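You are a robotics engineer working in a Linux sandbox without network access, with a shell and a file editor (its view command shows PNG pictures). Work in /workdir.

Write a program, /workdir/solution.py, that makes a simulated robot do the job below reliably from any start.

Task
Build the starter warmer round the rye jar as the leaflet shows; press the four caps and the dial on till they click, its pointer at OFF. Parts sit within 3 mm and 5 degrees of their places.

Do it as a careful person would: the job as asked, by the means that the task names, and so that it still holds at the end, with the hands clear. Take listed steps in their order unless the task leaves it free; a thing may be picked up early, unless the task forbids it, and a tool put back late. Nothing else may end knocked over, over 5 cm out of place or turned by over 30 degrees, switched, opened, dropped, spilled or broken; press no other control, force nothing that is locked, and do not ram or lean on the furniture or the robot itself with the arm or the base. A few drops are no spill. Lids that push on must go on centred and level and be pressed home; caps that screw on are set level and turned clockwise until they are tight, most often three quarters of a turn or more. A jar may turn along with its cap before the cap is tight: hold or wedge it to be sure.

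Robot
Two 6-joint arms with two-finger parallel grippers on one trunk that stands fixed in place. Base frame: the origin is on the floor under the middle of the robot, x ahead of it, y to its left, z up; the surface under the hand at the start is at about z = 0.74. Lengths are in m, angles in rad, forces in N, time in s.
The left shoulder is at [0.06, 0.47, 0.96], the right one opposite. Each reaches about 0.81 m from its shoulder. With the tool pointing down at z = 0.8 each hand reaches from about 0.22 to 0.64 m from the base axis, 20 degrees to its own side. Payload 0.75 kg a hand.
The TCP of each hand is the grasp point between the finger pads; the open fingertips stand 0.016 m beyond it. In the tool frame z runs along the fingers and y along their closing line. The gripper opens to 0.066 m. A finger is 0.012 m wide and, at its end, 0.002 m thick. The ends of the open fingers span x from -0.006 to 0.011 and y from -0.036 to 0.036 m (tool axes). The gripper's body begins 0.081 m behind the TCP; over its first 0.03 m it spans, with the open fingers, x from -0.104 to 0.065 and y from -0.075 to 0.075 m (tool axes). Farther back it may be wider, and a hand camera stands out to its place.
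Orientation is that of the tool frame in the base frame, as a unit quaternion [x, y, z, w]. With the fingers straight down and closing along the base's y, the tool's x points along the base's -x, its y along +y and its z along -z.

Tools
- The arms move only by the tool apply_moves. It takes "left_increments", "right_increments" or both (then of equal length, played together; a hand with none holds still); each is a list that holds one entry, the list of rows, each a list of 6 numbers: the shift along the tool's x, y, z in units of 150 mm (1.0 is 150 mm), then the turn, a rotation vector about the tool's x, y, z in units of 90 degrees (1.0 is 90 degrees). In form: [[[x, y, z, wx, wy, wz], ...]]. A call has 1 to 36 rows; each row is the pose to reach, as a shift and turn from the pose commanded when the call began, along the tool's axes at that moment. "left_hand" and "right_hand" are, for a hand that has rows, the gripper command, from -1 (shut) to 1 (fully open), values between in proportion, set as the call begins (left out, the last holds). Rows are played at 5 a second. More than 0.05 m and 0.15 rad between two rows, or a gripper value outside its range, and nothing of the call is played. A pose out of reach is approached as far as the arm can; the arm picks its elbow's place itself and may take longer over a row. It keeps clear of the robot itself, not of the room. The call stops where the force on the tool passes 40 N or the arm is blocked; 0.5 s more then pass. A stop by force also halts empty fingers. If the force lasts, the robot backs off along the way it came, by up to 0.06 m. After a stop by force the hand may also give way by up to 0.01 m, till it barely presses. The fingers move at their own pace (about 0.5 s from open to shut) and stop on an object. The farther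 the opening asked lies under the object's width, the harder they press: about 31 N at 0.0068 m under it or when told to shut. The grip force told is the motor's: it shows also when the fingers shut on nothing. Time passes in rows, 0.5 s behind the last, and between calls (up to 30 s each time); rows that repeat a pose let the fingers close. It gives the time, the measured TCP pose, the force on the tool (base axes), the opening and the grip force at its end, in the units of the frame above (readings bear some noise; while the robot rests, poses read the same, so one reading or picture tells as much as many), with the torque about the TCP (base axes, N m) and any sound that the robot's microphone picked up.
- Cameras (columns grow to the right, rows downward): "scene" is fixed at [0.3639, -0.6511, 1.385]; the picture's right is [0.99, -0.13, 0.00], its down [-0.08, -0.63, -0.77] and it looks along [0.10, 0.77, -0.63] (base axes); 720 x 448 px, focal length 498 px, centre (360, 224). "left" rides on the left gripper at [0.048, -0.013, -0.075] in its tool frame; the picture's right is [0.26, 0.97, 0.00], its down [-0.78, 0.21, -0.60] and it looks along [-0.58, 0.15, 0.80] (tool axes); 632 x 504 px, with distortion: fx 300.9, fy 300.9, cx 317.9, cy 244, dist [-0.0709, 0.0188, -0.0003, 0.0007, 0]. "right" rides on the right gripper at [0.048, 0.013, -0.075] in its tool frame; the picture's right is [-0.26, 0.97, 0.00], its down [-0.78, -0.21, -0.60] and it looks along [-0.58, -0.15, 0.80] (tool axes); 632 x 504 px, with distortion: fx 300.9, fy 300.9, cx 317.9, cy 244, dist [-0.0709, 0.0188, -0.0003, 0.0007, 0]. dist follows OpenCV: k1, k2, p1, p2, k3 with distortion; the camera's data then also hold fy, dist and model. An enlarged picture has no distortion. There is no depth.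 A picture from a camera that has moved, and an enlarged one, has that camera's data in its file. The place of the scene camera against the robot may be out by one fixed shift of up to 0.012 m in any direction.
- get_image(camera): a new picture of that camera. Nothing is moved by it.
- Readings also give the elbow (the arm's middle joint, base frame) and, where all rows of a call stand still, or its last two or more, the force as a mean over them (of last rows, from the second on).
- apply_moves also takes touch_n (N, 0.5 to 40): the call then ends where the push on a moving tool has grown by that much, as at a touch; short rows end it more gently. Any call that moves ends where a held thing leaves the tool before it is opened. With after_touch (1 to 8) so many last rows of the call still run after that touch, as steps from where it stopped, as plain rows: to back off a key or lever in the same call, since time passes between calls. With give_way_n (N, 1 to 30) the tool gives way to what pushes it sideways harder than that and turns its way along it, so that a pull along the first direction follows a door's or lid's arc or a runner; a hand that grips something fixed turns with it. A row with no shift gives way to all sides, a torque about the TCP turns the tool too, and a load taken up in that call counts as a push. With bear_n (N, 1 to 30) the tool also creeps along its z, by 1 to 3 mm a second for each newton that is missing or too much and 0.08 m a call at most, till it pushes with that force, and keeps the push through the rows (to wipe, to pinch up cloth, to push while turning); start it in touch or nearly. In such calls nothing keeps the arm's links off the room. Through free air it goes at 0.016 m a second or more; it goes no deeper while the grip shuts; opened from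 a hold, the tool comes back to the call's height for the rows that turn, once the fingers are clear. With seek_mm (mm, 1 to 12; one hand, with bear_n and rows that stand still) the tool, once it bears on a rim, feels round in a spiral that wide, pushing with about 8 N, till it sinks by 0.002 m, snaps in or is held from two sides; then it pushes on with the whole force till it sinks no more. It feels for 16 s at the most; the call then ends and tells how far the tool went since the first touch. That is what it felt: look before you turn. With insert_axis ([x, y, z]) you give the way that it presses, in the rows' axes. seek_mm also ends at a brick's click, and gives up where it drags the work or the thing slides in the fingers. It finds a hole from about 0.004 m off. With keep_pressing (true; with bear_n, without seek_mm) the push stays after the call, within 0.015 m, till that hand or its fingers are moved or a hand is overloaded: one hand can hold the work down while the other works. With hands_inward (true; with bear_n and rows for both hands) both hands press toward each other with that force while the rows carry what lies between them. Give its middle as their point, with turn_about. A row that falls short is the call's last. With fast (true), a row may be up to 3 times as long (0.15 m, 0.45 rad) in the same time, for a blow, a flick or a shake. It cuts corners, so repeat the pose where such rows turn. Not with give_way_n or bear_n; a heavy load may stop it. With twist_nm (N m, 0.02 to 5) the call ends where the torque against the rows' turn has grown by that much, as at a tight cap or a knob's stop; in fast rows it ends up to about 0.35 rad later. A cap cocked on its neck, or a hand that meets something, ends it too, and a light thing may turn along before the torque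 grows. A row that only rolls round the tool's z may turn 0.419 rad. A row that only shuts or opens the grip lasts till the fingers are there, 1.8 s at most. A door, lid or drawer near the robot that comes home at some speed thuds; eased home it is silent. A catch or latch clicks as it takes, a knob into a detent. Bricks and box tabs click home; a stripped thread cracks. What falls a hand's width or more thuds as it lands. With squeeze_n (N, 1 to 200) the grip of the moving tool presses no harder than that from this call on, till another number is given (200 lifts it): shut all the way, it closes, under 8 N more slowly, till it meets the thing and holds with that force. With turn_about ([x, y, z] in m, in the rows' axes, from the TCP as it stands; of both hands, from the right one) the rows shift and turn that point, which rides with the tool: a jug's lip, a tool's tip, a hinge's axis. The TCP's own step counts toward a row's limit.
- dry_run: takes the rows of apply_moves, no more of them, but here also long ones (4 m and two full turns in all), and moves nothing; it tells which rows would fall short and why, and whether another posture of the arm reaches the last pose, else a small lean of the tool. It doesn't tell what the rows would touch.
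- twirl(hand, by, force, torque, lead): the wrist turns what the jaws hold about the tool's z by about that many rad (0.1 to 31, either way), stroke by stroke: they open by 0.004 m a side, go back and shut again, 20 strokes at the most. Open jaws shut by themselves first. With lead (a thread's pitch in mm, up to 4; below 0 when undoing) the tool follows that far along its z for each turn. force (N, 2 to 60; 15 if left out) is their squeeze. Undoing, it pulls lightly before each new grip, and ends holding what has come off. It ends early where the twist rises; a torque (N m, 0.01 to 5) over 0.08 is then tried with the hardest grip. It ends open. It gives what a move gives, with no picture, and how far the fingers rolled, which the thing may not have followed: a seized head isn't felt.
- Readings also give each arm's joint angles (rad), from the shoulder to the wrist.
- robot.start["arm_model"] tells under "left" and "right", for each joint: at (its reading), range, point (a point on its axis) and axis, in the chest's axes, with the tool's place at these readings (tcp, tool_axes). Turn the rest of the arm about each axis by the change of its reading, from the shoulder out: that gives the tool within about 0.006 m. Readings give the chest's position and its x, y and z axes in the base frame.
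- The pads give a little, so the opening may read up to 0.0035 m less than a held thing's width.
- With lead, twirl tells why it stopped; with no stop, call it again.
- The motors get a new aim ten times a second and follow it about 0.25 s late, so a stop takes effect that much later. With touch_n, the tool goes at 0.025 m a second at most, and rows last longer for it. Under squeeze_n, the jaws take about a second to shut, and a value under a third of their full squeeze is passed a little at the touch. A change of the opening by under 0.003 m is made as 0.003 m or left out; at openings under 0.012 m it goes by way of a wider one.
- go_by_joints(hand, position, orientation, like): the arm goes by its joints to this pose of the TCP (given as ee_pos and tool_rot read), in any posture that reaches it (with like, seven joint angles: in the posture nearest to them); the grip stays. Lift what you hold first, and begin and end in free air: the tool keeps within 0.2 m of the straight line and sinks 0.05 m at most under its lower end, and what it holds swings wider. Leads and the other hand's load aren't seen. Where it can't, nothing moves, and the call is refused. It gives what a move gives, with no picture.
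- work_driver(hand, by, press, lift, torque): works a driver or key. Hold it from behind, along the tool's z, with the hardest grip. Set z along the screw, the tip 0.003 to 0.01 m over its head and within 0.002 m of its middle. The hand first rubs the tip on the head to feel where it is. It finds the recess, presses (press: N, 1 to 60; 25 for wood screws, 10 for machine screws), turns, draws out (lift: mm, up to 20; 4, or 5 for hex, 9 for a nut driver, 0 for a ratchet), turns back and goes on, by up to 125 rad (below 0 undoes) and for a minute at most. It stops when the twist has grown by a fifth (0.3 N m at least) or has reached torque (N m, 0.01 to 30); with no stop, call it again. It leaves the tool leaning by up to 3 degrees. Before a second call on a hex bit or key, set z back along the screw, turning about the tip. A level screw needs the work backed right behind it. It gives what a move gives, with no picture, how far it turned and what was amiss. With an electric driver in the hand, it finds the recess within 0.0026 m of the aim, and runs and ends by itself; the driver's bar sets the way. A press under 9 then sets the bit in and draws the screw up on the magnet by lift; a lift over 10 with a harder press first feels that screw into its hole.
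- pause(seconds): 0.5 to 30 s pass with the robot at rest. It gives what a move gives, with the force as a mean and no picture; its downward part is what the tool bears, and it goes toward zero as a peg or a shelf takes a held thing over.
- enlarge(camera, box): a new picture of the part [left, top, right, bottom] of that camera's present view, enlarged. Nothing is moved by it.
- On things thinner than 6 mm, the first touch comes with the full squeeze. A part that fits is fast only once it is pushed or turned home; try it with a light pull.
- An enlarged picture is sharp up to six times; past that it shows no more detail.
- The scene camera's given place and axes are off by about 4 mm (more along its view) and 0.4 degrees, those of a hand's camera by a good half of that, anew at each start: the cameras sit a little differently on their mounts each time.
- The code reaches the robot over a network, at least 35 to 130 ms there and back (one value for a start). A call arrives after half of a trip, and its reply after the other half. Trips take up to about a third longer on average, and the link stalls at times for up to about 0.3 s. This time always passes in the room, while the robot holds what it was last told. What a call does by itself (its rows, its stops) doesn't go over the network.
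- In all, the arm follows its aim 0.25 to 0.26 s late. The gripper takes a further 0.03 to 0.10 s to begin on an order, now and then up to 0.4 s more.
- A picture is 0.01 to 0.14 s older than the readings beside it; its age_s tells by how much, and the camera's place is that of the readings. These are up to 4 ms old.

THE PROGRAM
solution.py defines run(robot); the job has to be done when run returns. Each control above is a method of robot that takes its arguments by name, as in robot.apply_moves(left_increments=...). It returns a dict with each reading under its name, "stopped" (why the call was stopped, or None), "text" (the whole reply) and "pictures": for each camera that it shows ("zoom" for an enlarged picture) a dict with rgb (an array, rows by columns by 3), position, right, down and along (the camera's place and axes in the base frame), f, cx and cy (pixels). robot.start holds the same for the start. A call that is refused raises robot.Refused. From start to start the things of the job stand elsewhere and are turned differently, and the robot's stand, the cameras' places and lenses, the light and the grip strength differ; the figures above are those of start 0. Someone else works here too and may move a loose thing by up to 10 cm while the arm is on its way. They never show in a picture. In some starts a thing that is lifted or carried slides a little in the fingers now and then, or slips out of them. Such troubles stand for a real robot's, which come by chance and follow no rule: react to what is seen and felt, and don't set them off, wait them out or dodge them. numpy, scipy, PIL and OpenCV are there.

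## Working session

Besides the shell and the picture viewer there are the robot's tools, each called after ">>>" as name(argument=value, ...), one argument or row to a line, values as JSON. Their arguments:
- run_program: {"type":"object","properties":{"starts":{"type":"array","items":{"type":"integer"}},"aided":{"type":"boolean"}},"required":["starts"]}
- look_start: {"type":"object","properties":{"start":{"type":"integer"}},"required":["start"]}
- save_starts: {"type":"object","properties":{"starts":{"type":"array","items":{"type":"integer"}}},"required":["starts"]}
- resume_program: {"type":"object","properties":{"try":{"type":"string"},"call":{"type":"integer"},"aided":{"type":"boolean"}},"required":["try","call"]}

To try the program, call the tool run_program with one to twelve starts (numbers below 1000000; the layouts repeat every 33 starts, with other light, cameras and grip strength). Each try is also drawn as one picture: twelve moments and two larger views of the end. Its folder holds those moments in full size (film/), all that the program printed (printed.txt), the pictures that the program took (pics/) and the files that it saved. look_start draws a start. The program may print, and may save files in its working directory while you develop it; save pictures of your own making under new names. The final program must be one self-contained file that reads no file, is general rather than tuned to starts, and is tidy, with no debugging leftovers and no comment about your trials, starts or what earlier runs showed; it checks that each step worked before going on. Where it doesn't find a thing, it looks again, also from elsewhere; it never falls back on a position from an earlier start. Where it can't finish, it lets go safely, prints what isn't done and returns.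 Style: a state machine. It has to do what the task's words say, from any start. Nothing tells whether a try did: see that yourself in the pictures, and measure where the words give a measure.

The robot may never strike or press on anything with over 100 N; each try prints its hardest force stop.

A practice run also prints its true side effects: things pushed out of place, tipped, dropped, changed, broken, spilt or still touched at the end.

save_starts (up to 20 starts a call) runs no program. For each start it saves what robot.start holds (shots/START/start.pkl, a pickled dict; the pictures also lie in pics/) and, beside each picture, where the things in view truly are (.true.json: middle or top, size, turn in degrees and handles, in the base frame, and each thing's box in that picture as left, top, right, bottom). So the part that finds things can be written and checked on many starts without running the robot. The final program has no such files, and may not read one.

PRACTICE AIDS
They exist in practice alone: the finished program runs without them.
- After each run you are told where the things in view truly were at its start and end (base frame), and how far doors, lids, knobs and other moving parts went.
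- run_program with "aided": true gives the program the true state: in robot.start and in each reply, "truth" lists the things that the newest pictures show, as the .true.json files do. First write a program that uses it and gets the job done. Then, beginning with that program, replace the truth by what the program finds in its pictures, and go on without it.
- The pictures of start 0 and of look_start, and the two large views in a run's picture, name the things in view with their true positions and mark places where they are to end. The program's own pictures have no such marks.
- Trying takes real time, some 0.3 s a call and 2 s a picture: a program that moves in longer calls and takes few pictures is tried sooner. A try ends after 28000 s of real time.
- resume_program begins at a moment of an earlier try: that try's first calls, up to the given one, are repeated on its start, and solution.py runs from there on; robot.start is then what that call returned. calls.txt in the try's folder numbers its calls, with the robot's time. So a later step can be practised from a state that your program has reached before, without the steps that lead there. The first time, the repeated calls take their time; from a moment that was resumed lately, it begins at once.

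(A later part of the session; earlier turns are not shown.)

>>> run_program(
  starts=[32,53,54,55,56,57,58,59,60,61,62,64],
)

```text
start 32: the program ran to its end; ended at 1475 s after 1291 calls; force stops 0; side effects: none; picture: runs/048_start32/film.png
truly, at the start (base frame, m): warmer base middle [0.491, 0.106, 0.762], turned -87.0 degrees; heat plate middle [0.34, 0.25, 0.746], turned -112.0 degrees; rye starter jar middle [0.606, -0.025, 0.778], turned 52.0 degrees; corner post middle [0.429, 0.407, 0.813], turned -88.0 degrees; warmer pane middle [0.49, 0.276, 0.794], turned -89.0 degrees; corner post middle [0.479, 0.409, 0.813], turned -88.0 degrees; warmer pane middle [0.535, 0.276, 0.794], turned -89.0 degrees; corner post middle [0.529, 0.411, 0.813], turned -88.0 degrees; warmer pane middle [0.58, 0.277, 0.794], turned -89.0 degrees; corner post middle [0.579, 0.412, 0.813], turned -88.0 degrees; warmer pane middle [0.625, 0.278, 0.794], turned -89.0 degrees; top frame middle [0.458, -0.112, 0.744], turned -92.0 degrees; warmer lid middle [0.611, -0.157, 0.755], turned 68.0 degrees; post cap middle [0.321, 0.038, 0.746], turned 133.0 degrees; post cap middle [0.385, -0.015, 0.746], turned 24.0 degrees; post cap middle [0.287, -0.1, 0.746], turned -158.0 degrees
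truly, at the end (base frame, m): warmer base middle [0.343, 0.039, 0.762], turned -6.0 degrees; rye starter jar middle [0.347, 0.067, 0.823], turned 30.0 degrees; corner post middle [0.301, 0.122, 0.818], turned 174.0 degrees; warmer pane middle [0.342, 0.017, 0.821], turned 174.0 degrees; corner post middle [0.401, 0.112, 0.818], turned -96.0 degrees; warmer pane middle [0.396, 0.062, 0.821], turned -96.0 degrees; corner post middle [0.291, 0.022, 0.818], turned 174.0 degrees; warmer pane middle [0.297, 0.072, 0.821], turned -95.0 degrees; corner post middle [0.391, 0.012, 0.818], turned 174.0 degrees; warmer pane middle [0.351, 0.117, 0.821], turned 174.0 degrees; top frame middle [0.346, 0.067, 0.873], turned -96.0 degrees; warmer lid middle [0.347, 0.066, 0.886], turned 85.0 degrees; post cap middle [0.391, 0.012, 0.884], turned 158.0 degrees; post cap middle [0.301, 0.122, 0.884], turned -27.0 degrees; post cap middle [0.401, 0.112, 0.884], turned -89.0 degrees; green mailer left front ear middle [0.32, -0.496, 0.741], turned to -0.0 degrees (shut 90.0, open 0.0)
truly, parts that move: green mailer left front ear turns from 90 (shut) to 0 (open) degrees: -0 at the start, -0 to -0 on the way, -0 at the end
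@1291 The warmer is built.

start 53: the program ran to its end; ended at 1351 s after 1166 calls; force stops 0; side effects: none; picture: runs/048_start53/film.png
truly, at the start (base frame, m): warmer base middle [0.402, 0.015, 0.762], turned -80.0 degrees; heat plate middle [0.313, 0.22, 0.746], turned -119.0 degrees; rye starter jar middle [0.41, -0.351, 0.778], turned 160.0 degrees; corner post middle [0.408, 0.311, 0.813], turned -89.0 degrees; warmer pane middle [0.428, 0.176, 0.794], turned -84.0 degrees; corner post middle [0.458, 0.312, 0.813], turned -89.0 degrees; warmer pane middle [0.473, 0.181, 0.794], turned -84.0 degrees; corner post middle [0.508, 0.312, 0.813], turned -89.0 degrees; warmer pane middle [0.518, 0.186, 0.794], turned -84.0 degrees; corner post middle [0.558, 0.313, 0.813], turned -89.0 degrees; warmer pane middle [0.563, 0.19, 0.794], turned -84.0 degrees; top frame middle [0.434, -0.185, 0.744], turned -98.0 degrees; warmer lid middle [0.624, -0.179, 0.755], turned -146.0 degrees; post cap middle [0.266, 0.015, 0.746], turned 109.0 degrees; post cap middle [0.321, -0.104, 0.746], turned -8.0 degrees; post cap middle [0.275, -0.18, 0.746], turned -76.0 degrees
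truly, at the end (base frame, m): warmer base middle [0.331, 0.044, 0.762], turned -94.0 degrees; heat plate middle [0.36, 0.042, 0.779], turned -123.0 degrees; rye starter jar middle [0.359, 0.041, 0.823], turned -82.0 degrees; corner post middle [0.313, 0.096, 0.818], turned 177.0 degrees; warmer pane middle [0.356, -0.007, 0.821], turned 176.0 degrees; corner post middle [0.412, 0.089, 0.818], turned -94.0 degrees; warmer pane middle [0.409, 0.04, 0.821], turned -93.0 degrees; corner post middle [0.406, -0.011, 0.818], turned -4.0 degrees; warmer pane middle [0.31, 0.046, 0.821], turned -94.0 degrees; corner post middle [0.306, -0.004, 0.818], turned 176.0 degrees; warmer pane middle [0.362, 0.092, 0.821], turned -4.0 degrees; top frame middle [0.359, 0.043, 0.873], turned -94.0 degrees; warmer lid middle [0.359, 0.042, 0.886], turned -93.0 degrees; post cap middle [0.313, 0.096, 0.884], turned -12.0 degrees; post cap middle [0.412, 0.089, 0.884], turned -91.0 degrees; post cap middle [0.306, -0.005, 0.884], turned -50.0 degrees
@312 Setback: the jar is not where it was.
@1166 The warmer is built.

start 54: the program ran to its end; ended at 1538 s after 1357 calls; force stops 0; side effects: none; picture: runs/048_start54/film.png
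truly, at the start (base frame, m): warmer base middle [0.506, 0.079, 0.762], turned -87.0 degrees; heat plate middle [0.359, 0.359, 0.746], turned 98.0 degrees; rye starter jar middle [0.64, -0.051, 0.778], turned 89.0 degrees; corner post middle [0.537, 0.337, 0.813], turned -89.0 degrees; warmer pane middle [0.504, 0.23, 0.794], turned -90.0 degrees; corner post middle [0.587, 0.338, 0.813], turned -89.0 degrees; warmer pane middle [0.549, 0.23, 0.794], turned -90.0 degrees; corner post middle [0.637, 0.339, 0.813], turned -89.0 degrees; warmer pane middle [0.594, 0.23, 0.794], turned -90.0 degrees; corner post middle [0.687, 0.34, 0.813], turned -89.0 degrees; warmer pane middle [0.639, 0.23, 0.794], turned -90.0 degrees; top frame middle [0.467, -0.22, 0.744], turned 171.0 degrees; warmer lid middle [0.643, -0.232, 0.755], turned -80.0 degrees; post cap middle [0.343, 0.114, 0.746], turned 173.0 degrees; post cap middle [0.483, -0.091, 0.746], turned -121.0 degrees; post cap middle [0.361, -0.087, 0.746], turned 71.0 degrees
truly, at the end (base frame, m): warmer base middle [0.414, 0.107, 0.762], turned -92.0 degrees; corner post middle [0.494, 0.154, 0.818], turned -92.0 degrees; corner post middle [0.391, 0.057, 0.818], turned 178.0 degrees; warmer pane middle [0.444, 0.155, 0.821], turned -2.0 degrees; warmer pane middle [0.393, 0.107, 0.821], turned 88.0 degrees; top frame middle [0.443, 0.106, 0.873], turned -92.0 degrees; warmer lid middle [0.443, 0.105, 0.886], turned -92.0 degrees; post cap middle [0.491, 0.054, 0.884], turned -97.0 degrees; post cap middle [0.391, 0.057, 0.884], turned -78.0 degrees; post cap middle [0.494, 0.154, 0.884], turned 102.0 degrees; post cap middle [0.394, 0.158, 0.884], turned -46.0 degrees; starter tin middle [0.412, -0.38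, 0.749], turned -90.0 degrees; green mailer left front ear middle [0.37, -0.546, 0.741], turned to -0.0 degrees (shut 90.0, open 0.0); green mailer left inner wall middle [0.452, -0.473, 0.741], turned to 0.0 degrees (shut 90.0, open 0.0); green mailer left wall top middle [0.452, -0.505, 0.741], turned to 0.0 degrees (shut 90.0, open 0.0); green mailer left outer wall middle [0.452, -0.537, 0.741], turned to -0.0 degrees (shut 90.0, open 0.0)
truly, parts that move: green mailer left front ear turns from 90 (shut) to 0 (open) degrees: -0 at the start, -0 to -0 on the way, -0 at the end; green mailer left inner wall turns from 90 (shut) to 0 (open) degrees: 0 at the start, 0 to 0 on the way, 0 at the end; green mailer left wall top turns from 90 (shut) to 0 (open) degrees: 0 at the start, 0 to 0 on the way, 0 at the end; green mailer left outer wall turns from 90 (shut) to 0 (open) degrees: -0 at the start, -0 to -0 on the way, -0 at the end
@174 Setback: the base is not where it was.
@304 Setback: the left arm was stopped: stopped in row 1 (left hand): the held thing left the tool; the commanded pose is now the measu
@626 Setback: the left arm was stopped: stopped in row 5 (left hand): the held thing left the tool; the commanded pose is now the measu
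@643 Setback: the fingers are not round the middle of the post.
@1357 The warmer is built.

start 55: the program ran to its end; ended at 1476 s after 1335 calls; force stops 0; side effects: none; picture: runs/048_start55/film.png
truly, at the start (base frame, m): warmer base middle [0.446, 0.103, 0.762], turned -74.0 degrees; heat plate middle [0.346, 0.336, 0.746], turned -22.0 degrees; rye starter jar middle [0.614, 0.065, 0.778], turned -162.0 degrees; corner post middle [0.469, 0.415, 0.813], turned -98.0 degrees; warmer pane middle [0.431, 0.29, 0.794], turned -92.0 degrees; corner post middle [0.518, 0.407, 0.813], turned -98.0 degrees; warmer pane middle [0.476, 0.288, 0.794], turned -92.0 degrees; corner post middle [0.568, 0.4, 0.813], turned -98.0 degrees; warmer pane middle [0.521, 0.286, 0.794], turned -92.0 degrees; corner post middle [0.617, 0.393, 0.813], turned -98.0 degrees; warmer pane middle [0.566, 0.285, 0.794], turned -92.0 degrees; top frame middle [0.383, -0.072, 0.744], turned -93.0 degrees; warmer lid middle [0.643, -0.143, 0.755], turned 105.0 degrees; post cap middle [0.304, 0.089, 0.746], turned -176.0 degrees; post cap middle [0.284, -0.006, 0.746], turned 158.0 degrees; post cap middle [0.419, -0.245, 0.746], turned 129.0 degrees
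truly, at the end (base frame, m): warmer base middle [0.349, 0.018, 0.762], turned -12.0 degrees; heat plate middle [0.355, 0.045, 0.779], turned -49.0 degrees; rye starter jar middle [0.355, 0.046, 0.823], turned -146.0 degrees; corner post middle [0.317, 0.105, 0.818], turned -102.0 degrees; warmer pane middle [0.404, 0.035, 0.821], turned 78.0 degrees; corner post middle [0.296, 0.007, 0.818], turned 168.0 degrees; warmer pane middle [0.344, -0.003, 0.821], turned 168.0 degrees; corner post middle [0.415, 0.084, 0.818], turned -102.0 degrees; warmer pane middle [0.366, 0.095, 0.821], turned -12.0 degrees; corner post middle [0.393, -0.014, 0.818], turned -102.0 degrees; warmer pane middle [0.306, 0.056, 0.821], turned -102.0 degrees; top frame middle [0.355, 0.046, 0.874], turned 168.0 degrees; warmer lid middle [0.355, 0.047, 0.887], turned 168.0 degrees; post cap middle [0.415, 0.084, 0.884], turned 141.0 degrees; post cap middle [0.295, 0.007, 0.884], turned -140.0 degrees; post cap middle [0.393, -0.014, 0.884], turned -169.0 degrees
@481 Setback: the jar does not sit right.
@1335 The warmer is built.

start 56: the program ran to its end; ended at 1606 s after 1316 calls; force stops 0; side effects: none; picture: runs/048_start56/film.png
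truly, at the start (base frame, m): warmer base middle [0.488, 0.083, 0.762], turned -93.0 degrees; heat plate middle [0.333, 0.348, 0.746], turned 94.0 degrees; rye starter jar middle [0.633, -0.026, 0.778], turned 95.0 degrees; corner post middle [0.457, 0.345, 0.813], turned -94.0 degrees; warmer pane middle [0.454, 0.23, 0.794], turned -90.0 degrees; corner post middle [0.507, 0.341, 0.813], turned -94.0 degrees; warmer pane middle [0.499, 0.23, 0.794], turned -90.0 degrees; corner post middle [0.557, 0.337, 0.813], turned -94.0 degrees; warmer pane middle [0.544, 0.23, 0.794], turned -90.0 degrees; corner post middle [0.607, 0.334, 0.813], turned -94.0 degrees; warmer pane middle [0.589, 0.23, 0.794], turned -90.0 degrees; top frame middle [0.399, -0.15, 0.744], turned -82.0 degrees; warmer lid middle [0.571, -0.141, 0.755], turned -97.0 degrees; post cap middle [0.322, 0.003, 0.746], turned -84.0 degrees; post cap middle [0.281, -0.075, 0.746], turned 85.0 degrees; post cap middle [0.321, -0.281, 0.746], turned 171.0 degrees
truly, at the end (base frame, m): warmer base middle [0.347, 0.038, 0.762], turned -11.0 degrees; rye starter jar middle [0.353, 0.066, 0.823], turned 129.0 degrees; corner post middle [0.294, 0.026, 0.818], turned 169.0 degrees; warmer pane middle [0.402, 0.056, 0.821], turned -101.0 degrees; corner post middle [0.411, 0.105, 0.818], turned -101.0 degrees; warmer pane middle [0.343, 0.017, 0.821], turned -12.0 degrees; corner post middle [0.392, 0.007, 0.818], turned -101.0 degrees; warmer pane middle [0.363, 0.114, 0.821], turned -11.0 degrees; corner post middle [0.314, 0.124, 0.818], turned -101.0 degrees; warmer pane middle [0.304, 0.076, 0.821], turned 79.0 degrees; top frame middle [0.353, 0.066, 0.874], turned -11.0 degrees; warmer lid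 middle [0.353, 0.066, 0.886], turned -101.0 degrees; post cap middle [0.392, 0.007, 0.884], turned 146.0 degrees; post cap middle [0.313, 0.125, 0.884], turned 146.0 degrees; post cap middle [0.294, 0.026, 0.884], turned -50.0 degrees; post cap middle [0.411, 0.105, 0.884], turned 127.0 degrees
@1165 Setback: the cap is in the way of the fingers.
@1316 The warmer is built.

start 57: the program ran to its end; ended at 1430 s after 1248 calls; force stops 0; side effects: none; picture: runs/048_start57/film.png
truly, at the start (base frame, m): warmer base middle [0.473, 0.075, 0.762], turned -90.0 degrees; heat plate middle [0.394, 0.261, 0.746], turned -52.0 degrees; rye starter jar middle [0.639, 0.087, 0.778], turned 140.0 degrees; corner post middle [0.405, 0.351, 0.813], turned -89.0 degrees; warmer pane middle [0.499, 0.232, 0.794], turned -88.0 degrees; corner post middle [0.455, 0.351, 0.813], turned -89.0 degrees; warmer pane middle [0.544, 0.234, 0.794], turned -88.0 degrees; corner post middle [0.505, 0.352, 0.813], turned -89.0 degrees; warmer pane middle [0.589, 0.236, 0.794], turned -88.0 degrees; corner post middle [0.555, 0.353, 0.813], turned -89.0 degrees; warmer pane middle [0.634, 0.238, 0.794], turned -88.0 degrees; top frame middle [0.481, -0.101, 0.744], turned -84.0 degrees; warmer lid middle [0.432, -0.254, 0.755], turned 91.0 degrees; post cap middle [0.385, -0.023, 0.746], turned -22.0 degrees; post cap middle [0.334, -0.097, 0.746], turned 40.0 degrees; post cap middle [0.329, -0.137, 0.746], turned 10.0 degrees
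truly, at the end (base frame, m): warmer base middle [0.345, 0.031, 0.762], turned 9.0 degrees; rye starter jar middle [0.34, 0.06, 0.823], turned 178.0 degrees; corner post middle [0.284, 0.102, 0.818], turned -171.0 degrees; warmer pane middle [0.349, 0.01, 0.821], turned -171.0 degrees; corner post middle [0.383, 0.116, 0.818], turned -171.0 degrees; warmer pane middle [0.391, 0.067, 0.821], turned -82.0 degrees; corner post middle [0.299, 0.002, 0.818], turned -171.0 degrees; warmer pane middle [0.291, 0.052, 0.821], turned -82.0 degrees; corner post middle [0.398, 0.017, 0.818], turned -171.0 degrees; warmer pane middle [0.334, 0.109, 0.821], turned -172.0 degrees; top frame middle [0.341, 0.06, 0.874], turned -81.0 degrees; warmer lid middle [0.341, 0.06, 0.887], turned -171.0 degrees; post cap middle [0.299, 0.002, 0.884], turned -14.0 degrees; post cap middle [0.284, 0.102, 0.884], turned 2.0 degrees; post cap middle [0.398, 0.017, 0.884], turned 78.0 degrees; post cap middle [0.383, 0.117, 0.884], turned 28.0 degrees
@1248 The warmer is built.

start 58: the program ran to its end; ended at 1488 s after 1328 calls; force stops 0; side effects: none; picture: runs/048_start58/film.png
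truly, at the start (base frame, m): warmer base middle [0.453, 0.069, 0.762], turned -91.0 degrees; heat plate middle [0.355, 0.235, 0.746], turned 158.0 degrees; rye starter jar middle [0.644, 0.017, 0.778], turned -13.0 degrees; corner post middle [0.439, 0.321, 0.813], turned -79.0 degrees; warmer pane middle [0.48, 0.215, 0.794], turned -92.0 degrees; corner post middle [0.488, 0.331, 0.813], turned -79.0 degrees; warmer pane middle [0.525, 0.214, 0.794], turned -92.0 degrees; corner post middle [0.538, 0.34, 0.813], turned -79.0 degrees; warmer pane middle [0.57, 0.212, 0.794], turned -92.0 degrees; corner post middle [0.587, 0.35, 0.813], turned -79.0 degrees; warmer pane middle [0.615, 0.211, 0.794], turned -92.0 degrees; top frame middle [0.425, -0.098, 0.744], turned -73.0 degrees; warmer lid middle [0.47, -0.248, 0.755], turned -85.0 degrees; post cap middle [0.289, 0.0, 0.746], turned 97.0 degrees; post cap middle [0.301, -0.051, 0.746], turned 44.0 degrees; post cap middle [0.309, -0.094, 0.746], turned -60.0 degrees
truly, at the end (base frame, m): warmer base middle [0.339, 0.071, 0.762], turned 175.0 degrees; heat plate middle [0.337, 0.042, 0.779], turned 108.0 degrees; rye starter jar middle [0.337, 0.043, 0.823], turned -63.0 degrees; corner post middle [0.29, 0.096, 0.818], turned 175.0 degrees; warmer pane middle [0.333, -0.008, 0.821], turned 175.0 degrees; corner post middle [0.39, 0.088, 0.818], turned 176.0 degrees; warmer pane middle [0.387, 0.038, 0.821], turned -95.0 degrees; warmer pane middle [0.286, 0.047, 0.821], turned -94.0 degrees; corner post middle [0.382, -0.011, 0.818], turned 176.0 degrees; warmer pane middle [0.34, 0.092, 0.821], turned -5.0 degrees; top frame middle [0.336, 0.043, 0.873], turned 175.0 degrees; warmer lid middle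 [0.337, 0.043, 0.886], turned -94.0 degrees; post cap middle [0.382, -0.011, 0.884], turned 137.0 degrees; post cap middle [0.39, 0.088, 0.884], turned -22.0 degrees; post cap middle [0.29, 0.096, 0.884], turned -124.0 degrees; heat dial middle [0.309, 0.138, 0.781], turned 175.0 degrees
@1328 The warmer is built.

start 59: the program ran to its end; ended at 1411 s after 1257 calls; force stops 0; side effects: none; picture: runs/048_start59/film.png
truly, at the start (base frame, m): warmer base middle [0.474, 0.092, 0.762], turned -84.0 degrees; heat plate middle [0.323, 0.317, 0.746], turned -173.0 degrees; rye starter jar middle [0.647, 0.087, 0.778], turned 143.0 degrees; corner post middle [0.476, 0.398, 0.813], turned -91.0 degrees; warmer pane middle [0.46, 0.291, 0.794], turned -99.0 degrees; corner post middle [0.526, 0.398, 0.813], turned -91.0 degrees; warmer pane middle [0.505, 0.284, 0.794], turned -99.0 degrees; corner post middle [0.576, 0.397, 0.813], turned -91.0 degrees; warmer pane middle [0.549, 0.277, 0.794], turned -99.0 degrees; corner post middle [0.626, 0.397, 0.813], turned -91.0 degrees; warmer pane middle [0.593, 0.269, 0.794], turned -99.0 degrees; top frame middle [0.464, -0.131, 0.744], turned -50.0 degrees; warmer lid middle [0.659, -0.178, 0.755], turned -61.0 degrees; post cap middle [0.271, 0.011, 0.746], turned 12.0 degrees; post cap middle [0.326, 0.012, 0.746], turned -102.0 degrees; post cap middle [0.317, -0.04, 0.746], turned -58.0 degrees
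truly, at the end (base frame, m): warmer base middle [0.342, 0.034, 0.762], turned -6.0 degrees; rye starter jar middle [0.344, 0.062, 0.823], turned 146.0 degrees; corner post middle [0.4, 0.106, 0.818], turned -96.0 degrees; warmer pane middle [0.34, 0.012, 0.821], turned -6.0 degrees; corner post middle [0.29, 0.017, 0.818], turned 174.0 degrees; warmer pane middle [0.395, 0.056, 0.821], turned -96.0 degrees; corner post middle [0.389, 0.007, 0.818], turned 174.0 degrees; corner post middle [0.3, 0.117, 0.818], turned 174.0 degrees; warmer pane middle [0.35, 0.112, 0.821], turned 174.0 degrees; top frame middle [0.344, 0.062, 0.873], turned -96.0 degrees; warmer lid middle [0.345, 0.062, 0.886], turned -6.0 degrees; post cap middle [0.4, 0.107, 0.884], turned 125.0 degrees; post cap middle [0.289, 0.017, 0.884], turned -108.0 degrees; post cap middle [0.3, 0.117, 0.884], turned 25.0 degrees; post cap middle [0.389, 0.007, 0.884], turned -143.0 degrees; green mailer left front ear middle [0.32, -0.496, 0.741], turned to -0.0 degrees (shut 90.0, open 0.0)
truly, parts that move: green mailer left front ear turns from 90 (shut) to 0 (open) degrees: -0 at the start, -0 to -0 on the way, -0 at the end
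@416 Setback: the jar does not sit right.
@1257 The warmer is built.

start 60: the program ran to its end; ended at 1400 s after 1191 calls; force stops 0; side effects: none; picture: runs/048_start60/film.png
truly, at the start (base frame, m): warmer base middle [0.463, 0.035, 0.762], turned -92.0 degrees; heat plate middle [0.293, 0.202, 0.746], turned -48.0 degrees; rye starter jar middle [0.512, -0.101, 0.778], turned 17.0 degrees; corner post middle [0.285, 0.286, 0.813], turned -83.0 degrees; warmer pane middle [0.397, 0.182, 0.794], turned -89.0 degrees; corner post middle [0.335, 0.293, 0.813], turned -83.0 degrees; warmer pane middle [0.442, 0.183, 0.794], turned -89.0 degrees; corner post middle [0.385, 0.299, 0.813], turned -83.0 degrees; warmer pane middle [0.487, 0.185, 0.794], turned -89.0 degrees; corner post middle [0.434, 0.305, 0.813], turned -83.0 degrees; warmer pane middle [0.532, 0.186, 0.794], turned -89.0 degrees; top frame middle [0.455, -0.235, 0.744], turned -113.0 degrees; warmer lid middle [0.7, -0.204, 0.755], turned 32.0 degrees; post cap middle [0.317, -0.02, 0.746], turned 25.0 degrees; post cap middle [0.256, -0.128, 0.746], turned -77.0 degrees; post cap middle [0.299, -0.217, 0.746], turned -124.0 degrees
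truly, at the end (base frame, m): warmer base middle [0.325, 0.002, 0.762], turned -14.0 degrees; heat plate middle [0.332, 0.03, 0.779], turned -32.0 degrees; rye starter jar middle [0.332, 0.03, 0.823], turned 33.0 degrees; corner post middle [0.272, -0.007, 0.818], turned -14.0 degrees; warmer pane middle [0.381, 0.019, 0.821], turned 76.0 degrees; corner post middle [0.295, 0.09, 0.818], turned 167.0 degrees; warmer pane middle [0.32, -0.018, 0.821], turned 166.0 degrees; corner post middle [0.392, 0.067, 0.818], turned -104.0 degrees; warmer pane middle [0.344, 0.079, 0.821], turned -14.0 degrees; corner post middle [0.369, -0.03, 0.818], turned 76.0 degrees; warmer pane middle [0.283, 0.042, 0.821], turned -104.0 degrees; top frame middle [0.332, 0.03, 0.873], turned 167.0 degrees; warmer lid middle [0.333, 0.031, 0.886], turned -13.0 degrees; post cap middle [0.369, -0.031, 0.884], turned -3.0 degrees; post cap middle [0.392, 0.067, 0.884], turned -151.0 degrees; post cap middle [0.272, -0.007, 0.884], turned -108.0 degrees
@1191 The warmer is built.

start 61: the program ran to its end; ended at 1565 s after 1407 calls; force stops 0; side effects: none; picture: runs/048_start61/film.png
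truly, at the start (base frame, m): warmer base middle [0.484, 0.073, 0.762], turned -92.0 degrees; heat plate middle [0.318, 0.077, 0.746], turned -36.0 degrees; rye starter jar middle [0.53, -0.278, 0.778], turned 126.0 degrees; corner post middle [0.451, 0.357, 0.813], turned -98.0 degrees; warmer pane middle [0.369, 0.23, 0.794], turned -96.0 degrees; corner post middle [0.5, 0.35, 0.813], turned -98.0 degrees; warmer pane middle [0.413, 0.225, 0.794], turned -96.0 degrees; corner post middle [0.55, 0.343, 0.813], turned -98.0 degrees; warmer pane middle [0.458, 0.221, 0.794], turned -96.0 degrees; corner post middle [0.599, 0.335, 0.813], turned -98.0 degrees; warmer pane middle [0.503, 0.217, 0.794], turned -96.0 degrees; top frame middle [0.553, -0.136, 0.744], turned 126.0 degrees; warmer lid middle [0.391, -0.251, 0.755], turned -168.0 degrees; post cap middle [0.412, -0.052, 0.746], turned 29.0 degrees; post cap middle [0.337, -0.029, 0.746], turned 13.0 degrees; post cap middle [0.292, -0.066, 0.746], turned 105.0 degrees
truly, at the end (base frame, m): warmer base middle [0.35, 0.051, 0.762], turned -8.0 degrees; rye starter jar middle [0.354, 0.079, 0.823], turned -163.0 degrees; corner post middle [0.41, 0.122, 0.818], turned -98.0 degrees; warmer pane middle [0.347, 0.029, 0.821], turned -8.0 degrees; corner post middle [0.298, 0.036, 0.818], turned 172.0 degrees; warmer pane middle [0.404, 0.073, 0.821], turned -98.0 degrees; corner post middle [0.397, 0.022, 0.818], turned 172.0 degrees; warmer pane middle [0.304, 0.086, 0.821], turned -98.0 degrees; corner post middle [0.311, 0.135, 0.818], turned 172.0 degrees; warmer pane middle [0.361, 0.129, 0.821], turned -8.0 degrees; top frame middle [0.354, 0.078, 0.873], turned 172.0 degrees; warmer lid middle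 [0.355, 0.078, 0.886], turned 83.0 degrees; post cap middle [0.397, 0.022, 0.884], turned 94.0 degrees; post cap middle [0.311, 0.135, 0.884], turned 35.0 degrees; post cap middle [0.41, 0.122, 0.884], turned 141.0 degrees; starter tin middle [0.362, -0.38, 0.749], turned -90.0 degrees
@445 Setback: the jar does not sit right.
@481 Setback: the jar does not sit right.
@545 Setback: the jar does not sit right.
@1136 Setback: the cap is not where it was.
@1407 The warmer is built.

start 62: the program ran to its end; ended at 770 s after 537 calls; force stops 0; side effects: none; picture: runs/048_start62/film.png
truly, at the start (base frame, m): warmer base middle [0.524, 0.078, 0.762], turned -89.0 degrees; heat plate middle [0.379, 0.215, 0.746], turned -138.0 degrees; rye starter jar middle [0.672, -0.064, 0.778], turned 62.0 degrees; corner post middle [0.493, 0.343, 0.813], turned -96.0 degrees; warmer pane middle [0.549, 0.221, 0.794], turned -88.0 degrees; corner post middle [0.543, 0.338, 0.813], turned -96.0 degrees; warmer pane middle [0.594, 0.222, 0.794], turned -88.0 degrees; corner post middle [0.593, 0.332, 0.813], turned -96.0 degrees; warmer pane middle [0.639, 0.223, 0.794], turned -88.0 degrees; corner post middle [0.643, 0.327, 0.813], turned -96.0 degrees; warmer pane middle [0.684, 0.225, 0.794], turned -88.0 degrees; top frame middle [0.493, -0.099, 0.744], turned -57.0 degrees; warmer lid middle [0.543, -0.286, 0.755], turned -45.0 degrees; post cap middle [0.336, -0.024, 0.746], turned 97.0 degrees; post cap middle [0.354, -0.082, 0.746], turned 152.0 degrees; post cap middle [0.407, -0.249, 0.746], turned 29.0 degrees
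truly, at the end (base frame, m): warmer base middle [0.384, 0.012, 0.762], turned -4.0 degrees; heat plate middle [0.386, 0.04, 0.779], turned -170.0 degrees; rye starter jar middle [0.654, -0.065, 0.778], turned 63.0 degrees; corner post middle [0.493, 0.343, 0.813], turned -96.0 degrees; warmer pane middle [0.469, 0.221, 0.794], turned -88.0 degrees; corner post middle [0.543, 0.338, 0.813], turned -96.0 degrees; warmer pane middle [0.516, 0.224, 0.794], turned -88.0 degrees; corner post middle [0.593, 0.332, 0.813], turned -96.0 degrees; warmer pane middle [0.562, 0.224, 0.794], turned -88.0 degrees; corner post middle [0.643, 0.327, 0.813], turned -96.0 degrees; warmer pane middle [0.607, 0.225, 0.794], turned -88.0 degrees; top frame middle [0.588, -0.158, 0.744], turned -26.0 degrees; warmer lid middle [0.543, -0.286, 0.755], turned -45.0 degrees; post cap middle [0.454, -0.209, 0.746], turned 127.0 degrees; post cap middle [0.349, -0.21, 0.746], turned 137.0 degrees; post cap middle [0.407, -0.249, 0.746], turned 29.0 degrees
@71 Setback: the pane rack is not where it was.
@83 Setback: the pane rack is not where it was.
@93 Setback: the pane rack is not where it was.
@103 Setback: the pane rack is not where it was.
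@113 Setback: the pane is not where it was.
@125 Setback: the pane is not where it was.
@537 Setback: the right arm was stopped: stopped in row 9 (right hand): the held thing left the tool; the commanded pose is now the mea

start 64: the program ran to its end; ended at 1624 s after 1434 calls; force stops 0; side effects: none; picture: runs/048_start64/film.png
truly, at the start (base frame, m): warmer base middle [0.611, 0.053, 0.762], turned 3.0 degrees; heat plate middle [0.327, 0.236, 0.746], turned 145.0 degrees; rye starter jar middle [0.49, -0.303, 0.778], turned -61.0 degrees; corner post middle [0.507, 0.346, 0.813], turned -90.0 degrees; warmer pane middle [0.499, 0.227, 0.794], turned -84.0 degrees; corner post middle [0.557, 0.346, 0.813], turned -90.0 degrees; warmer pane middle [0.544, 0.232, 0.794], turned -84.0 degrees; corner post middle [0.607, 0.346, 0.813], turned -90.0 degrees; warmer pane middle [0.588, 0.236, 0.794], turned -84.0 degrees; corner post middle [0.657, 0.347, 0.813], turned -90.0 degrees; warmer pane middle [0.633, 0.241, 0.794], turned -84.0 degrees; top frame middle [0.445, -0.038, 0.744], turned -179.0 degrees; warmer lid middle [0.653, -0.193, 0.755], turned -92.0 degrees; post cap middle [0.291, 0.027, 0.746], turned -133.0 degrees; post cap middle [0.342, -0.018, 0.746], turned -80.0 degrees; post cap middle [0.324, -0.064, 0.746], turned -153.0 degrees
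truly, at the end (base frame, m): warmer base middle [0.348, -0.001, 0.762], turned -7.0 degrees; heat plate middle [0.352, 0.028, 0.779], turned 137.0 degrees; rye starter jar middle [0.35, 0.029, 0.823], turned -22.0 degrees; corner post middle [0.395, -0.028, 0.818], turned -7.0 degrees; warmer pane middle [0.345, -0.022, 0.821], turned 173.0 degrees; corner post middle [0.295, -0.016, 0.818], turned 173.0 degrees; warmer pane middle [0.402, 0.022, 0.821], turned 83.0 degrees; corner post middle [0.408, 0.071, 0.818], turned -97.0 degrees; warmer pane middle [0.302, 0.035, 0.821], turned -97.0 degrees; corner post middle [0.309, 0.084, 0.818], turned 173.0 degrees; warmer pane middle [0.358, 0.078, 0.821], turned 173.0 degrees; top frame middle [0.352, 0.028, 0.873], turned 83.0 degrees; warmer lid middle [0.351, 0.029, 0.886], turned -97.0 degrees; post cap middle [0.395, -0.028, 0.884], turned -143.0 degrees; post cap middle [0.295, -0.016, 0.884], turned -71.0 degrees; post cap middle [0.309, 0.084, 0.884], turned 111.0 degrees
@184 Setback: the cap is not where it was.
@1434 The warmer is built.
```

```bash
cd /workdir; grep -v glide runs/048_start62/trace.txt | cut -c1-200 | head -90; tail -12 runs/048_start62/trace.txt | cut -c1-400; cat tmp/syn_200.txt | cut -c1-60 | tail -7
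```

```text
@67 133s arrange
drag pane rack left tilt -0 [0.568 0.227] -> [0.529 0.234] 0
   sight pane rack [  1.    0.1  -2.7   2.3  -0.8 -11.8] 0.39 50
Setback: the pane rack is not where it was.
@71 165s recover
@80 178s arrange
drag pane rack left tilt -0 [0.568 0.228] -> [0.529 0.235] 0
   sight pane rack [ 0.2  0.1 -2.9  1.4 -0.9 -6.8] 0.35 56
Setback: the pane rack is not where it was.
@83 188s recover
@90 197s arrange
drag pane rack left tilt 15 [0.568 0.229] -> [0.532 0.243] -7
   sight pane rack [-0.5 -0.6 -4.  -3.3 -4.7 -6.6] 0.32 55
Setback: the pane rack is not where it was.
@93 207s recover
@100 217s arrange
drag pane rack left tilt -5 [0.568 0.228] -> [0.532 0.243] -7
   sight pane rack [ 0.6  0.1 -2.9  0.6 -0.8 -5.9] 0.32 46
Setback: the pane rack is not where it was.
@103 226s recover
@110 236s arrange
drag pane rack left tilt -15 [0.568 0.229] -> [0.532 0.237] -7
   sight pane rack [-0.2  0.1 -2.5  1.8 -0.9 -4.3] 0.41 50
   sight pane [  0.5  -0.   -2.3  -2.8  -0.3 -12.5] 0.0 0
Setback: the pane is not where it was.
@113 246s recover
@122 259s arrange
drag pane rack left tilt 15 [0.568 0.229] -> [0.529 0.236] 0
   sight pane rack [ 0.7  0.6 -2.2  2.5 -1.  -2.4] 0.4 55
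   sight pane [-0.2 -0.  -1.9  5.2 -1.4  1.4] 0.0 0
Setback: the pane is not where it was.
@125 268s recover
@132 278s arrange
drag pane rack left tilt 15 [0.613 0.23 ] -> [0.533 0.23 ] 0
   sight pane rack [ 1.3 -0.2 -3.1  0.7  0.   0.2] 0.61 100
   sight pane [-1.2  0.1 -3.3  2.7 -1.4  3. ] 1.0 50
   sight pane rack [-0.1  0.1 -3.5  1.4  0.3 -1.7] 0.54 68
   sight pane [-0.4  0.1 -3.5  9.3  0.2  7.6] 0.88 36
   grip [ 1.1 -0.4  0.8  9.   1.4 10.4] 1.8
@156 310s arrange
pick top frame right tilt 10 cost 7.2 [ 0.493 -0.092] -> [ 0.588 -0.152] 30
   sight top frame [-0.4 -0.4 -1.2 -2.6 -0.4 -3.9] 0.77 117
   sight top frame [-0.3  0.1 -1.3 -2.5 -4.4 -1. ] 0.85 94
   grip [-0.8  0.2  0.1 -1.9 10.8 -4. ] 21.0
   hold [  0.4  -0.2   0.9  12.8 -13.    0. ] 0.91 60
@202 358s arrange
pick cap right tilt -0 cost 0.5 [ 0.354 -0.078] -> [ 0.352 -0.204] -15
   sight cap [ 0.4  0.4 -2.5  0.4 -0.7 -1.5] 0.97 58
   sight cap [ 0.3  0.1 -2.4  0.1 -0.3  5.4] 0.85 51
   grip [-0.2  0.4  0.5  0.6  3.3  4.7] 16.400000000000002
   hold [-0.2 -0.4 -0.3  0.6  0.1 -0.5] 1.0 11
@241 397s arrange
pick cap right tilt -0 cost 1.0 [ 0.336 -0.021] -> [ 0.456 -0.204] 30
   sight cap [ 0.6  0.  -2.3 -0.1 -0.6  1. ] 0.98 59
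   sight cap [ 0.2  0.1 -2.5  0.2 -0.4  2.1] 0.82 49
   grip [ 0.5 -0.1  1.4 -3.9 -5.2  2.2] 16.299999999999997
   hold [-0.3 -0.4 -0.3  0.6 -0.  -0.4] 1.0 11
@279 434s arrange
drag base left tilt -0 [0.551 0.085] -> [ 0.406 -0.009] 79
   sight base [-0.2 -1.1 -1.1  0.6  1.4 -2.1] 0.81 48
   sight base [ 0.3  0.1 -1.   0.6  0.3 -0.8] 0.92 36
   grip [-1.4 -1.1 -0.1  7.4 -4.9 -8.9] 9.6
   drag [ -2.7   1.2   0.    0.    0.  -20.4] 0.8 [-8.7  9.8 -1.8] 9.700000000000001
   drag [-4.2  7.8  0.   0.   0.   3.6] 0.83 [-2.5 10.1  4.8] 9.700000000000001
   drag [-0.7  4.5  0.   0.   0.  33.9] 0.83 [ 0.9  4.5 -3.8] 9.6
   drag [-1.7  4.4  0.   0.   0.   5.6] 0.9 [-0.6  6.1 -6.2] 9.700000000000001
   drag [ -0.3   9.7   0.    0.    0.  -20.3] 0.93 [-0.2 11.   5.3] 9.700000000000001
   drag [-0.2  7.9  0.   0.   0.  39. ] 0.87 [-1.5 13.4  3.8] 9.6
   drag [ 2.1 12.3  0.   0.   0.  -6.7] 0.9 [ 3.6 12.7  7.1] 9.6
   drag [-0.5  7.9  0.   0.   0.  41.6] 0.91 [-0.1 15.2  7.7] 9.700000000000001
   drag [ 3.1  9.6  0.   0.   0.  12.4] 0.91 [ 3.2 12.6  5.1] 9.6
   drag [ 5.3  8.3  0.   0.   0.  23.1] 0.88 [ 2.7 14.2  6.2] 9.6
   drag [ 6.6  7.2  0.   0.   0.  21.6] 0.88 [3.8 9.  0.1] 9.700000000000001
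   drag [ 8.2  6.9  0.   0.   0.  10.3] 0.79 [ 2.8 11.2  0.8] 9.700000000000001
   drag [10.6  7.   0.   0.   0.  25.2] 0.86 [ 3.2 12.9  3.7] 9.700000000000001
   drag [ 8.9  6.   0.   0.   0.  29.7] 0.86 [13.7 -4.1  5.3] 9.6
   drag [ 7.3  5.   0.   0.   0.  28.5] 0.89 [13.6 -5.8  4.4] 9.6
@331 496s arrange
drag base left tilt -0 [ 0.414 -0.005] -> [0.383 0.046] 6
   sight base [-0.2  0.8 -1.1  0.4 -0.6  3.6] 0.94 46
   sight base [-0.  -0.3 -1.  -0.6 -0.3  0.9] 0.93 28
   grip [-0.5 -0.4  0.3 -0.1 -7.   7.9] 9.6
   drag [ 0.1 -3.7  0.   0.   0.   1.2] 0.96 [  6.2 -11.   -4. ] 9.6
   drag [ -0.8  -1.3   0.    0.    0.  -11.2] 0.96 [  5.9 -10.4  -5.6] 9.6
   drag [-0.  -1.2  0.   0.   0.  -8.3] 0.96 [ 5.4 -9.5 -1.9] 9.6
@354 520s arrange
@373 571s choose
pick dial left tilt -20 cost 2.2 [0.343 0.329] -> [ 0.352 -0.108] 150
   sight dial [  3.1   0.5   1.5  -0.1  -0.  116.8] 0.97 76
   sight dial [ 0.4  0.2  0.6 -1.6  1.2 11.3] 0.96 90
   down -0.4 [-0.5  0.5 11.3]
   base [ 0.   0.4 -0.5  0.4 -0.1 -1.2] 0.95 115 0
   check [-0.6  0.3 -0.7  2.   0.   0. ] 0.65 47
@514 737s choose
pick jar right tilt 45 cost 6.4 [ 0.672 -0.057] -> [ 0.34 -0.12] 90
   sight jar [ 0.   1.   0.2  0.5 -1.7 -5.5] 0.98 55
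   glide 0.5,-0.2,8/2 0.7,-0.0,8/1 1.2,-0.4,8/1 0.8,-0.3,8/1 0.3,-0.1,8/1 -0.1,-0.1,5/1 -0.2,0.0,5/2 -0.2,0.2,5/2 -0.1,0.1,4/1 0.2,0.5,4/2 -0.0,0.4,3/2 0.5,0.9,4/1 -0.3,1.0,-0/2
   sight jar [-0.3 -0.2  0.4 -1.  -1.3  7.9] 0.93 52
   grip [0.1 1.  0.9 5.9 5.7 2.5] 51.4
   [537 770.3s] stopped in row 9 (right hand): the held thing left the tool; the commanded pose is now the measured one
Setback: the right arm was stopped: stopped in row 9 (right hand): the held thing left the tool; the commanded pose is now the measured one.
@537 770s recover
203 ok worst 3 (Pla l1) [pane rack l t-0 67mm 21deg] [pane r
204 ok worst 5 [pane rack l t-0 39mm 10deg] (Cap l1) (Cap r2
205 ok worst 3 (Pla l1) (Dia l0) [pane rack l t-0 40mm 14deg
206 ok worst 3 [pane rack l t-0 11mm 3deg] (Pla l1) (Cap r0)
207 ok worst 5 [base r t10 90mm 1deg] (Dia l2) Dia:r1 Pla:l0
208 ok worst 5 [pane rack l t-0 38mm 14deg] (Cap r1) (Cap r0
209 ok worst 3 (Fra r0) (Cap r1) <moved cap> (Cap r1) [base 
```

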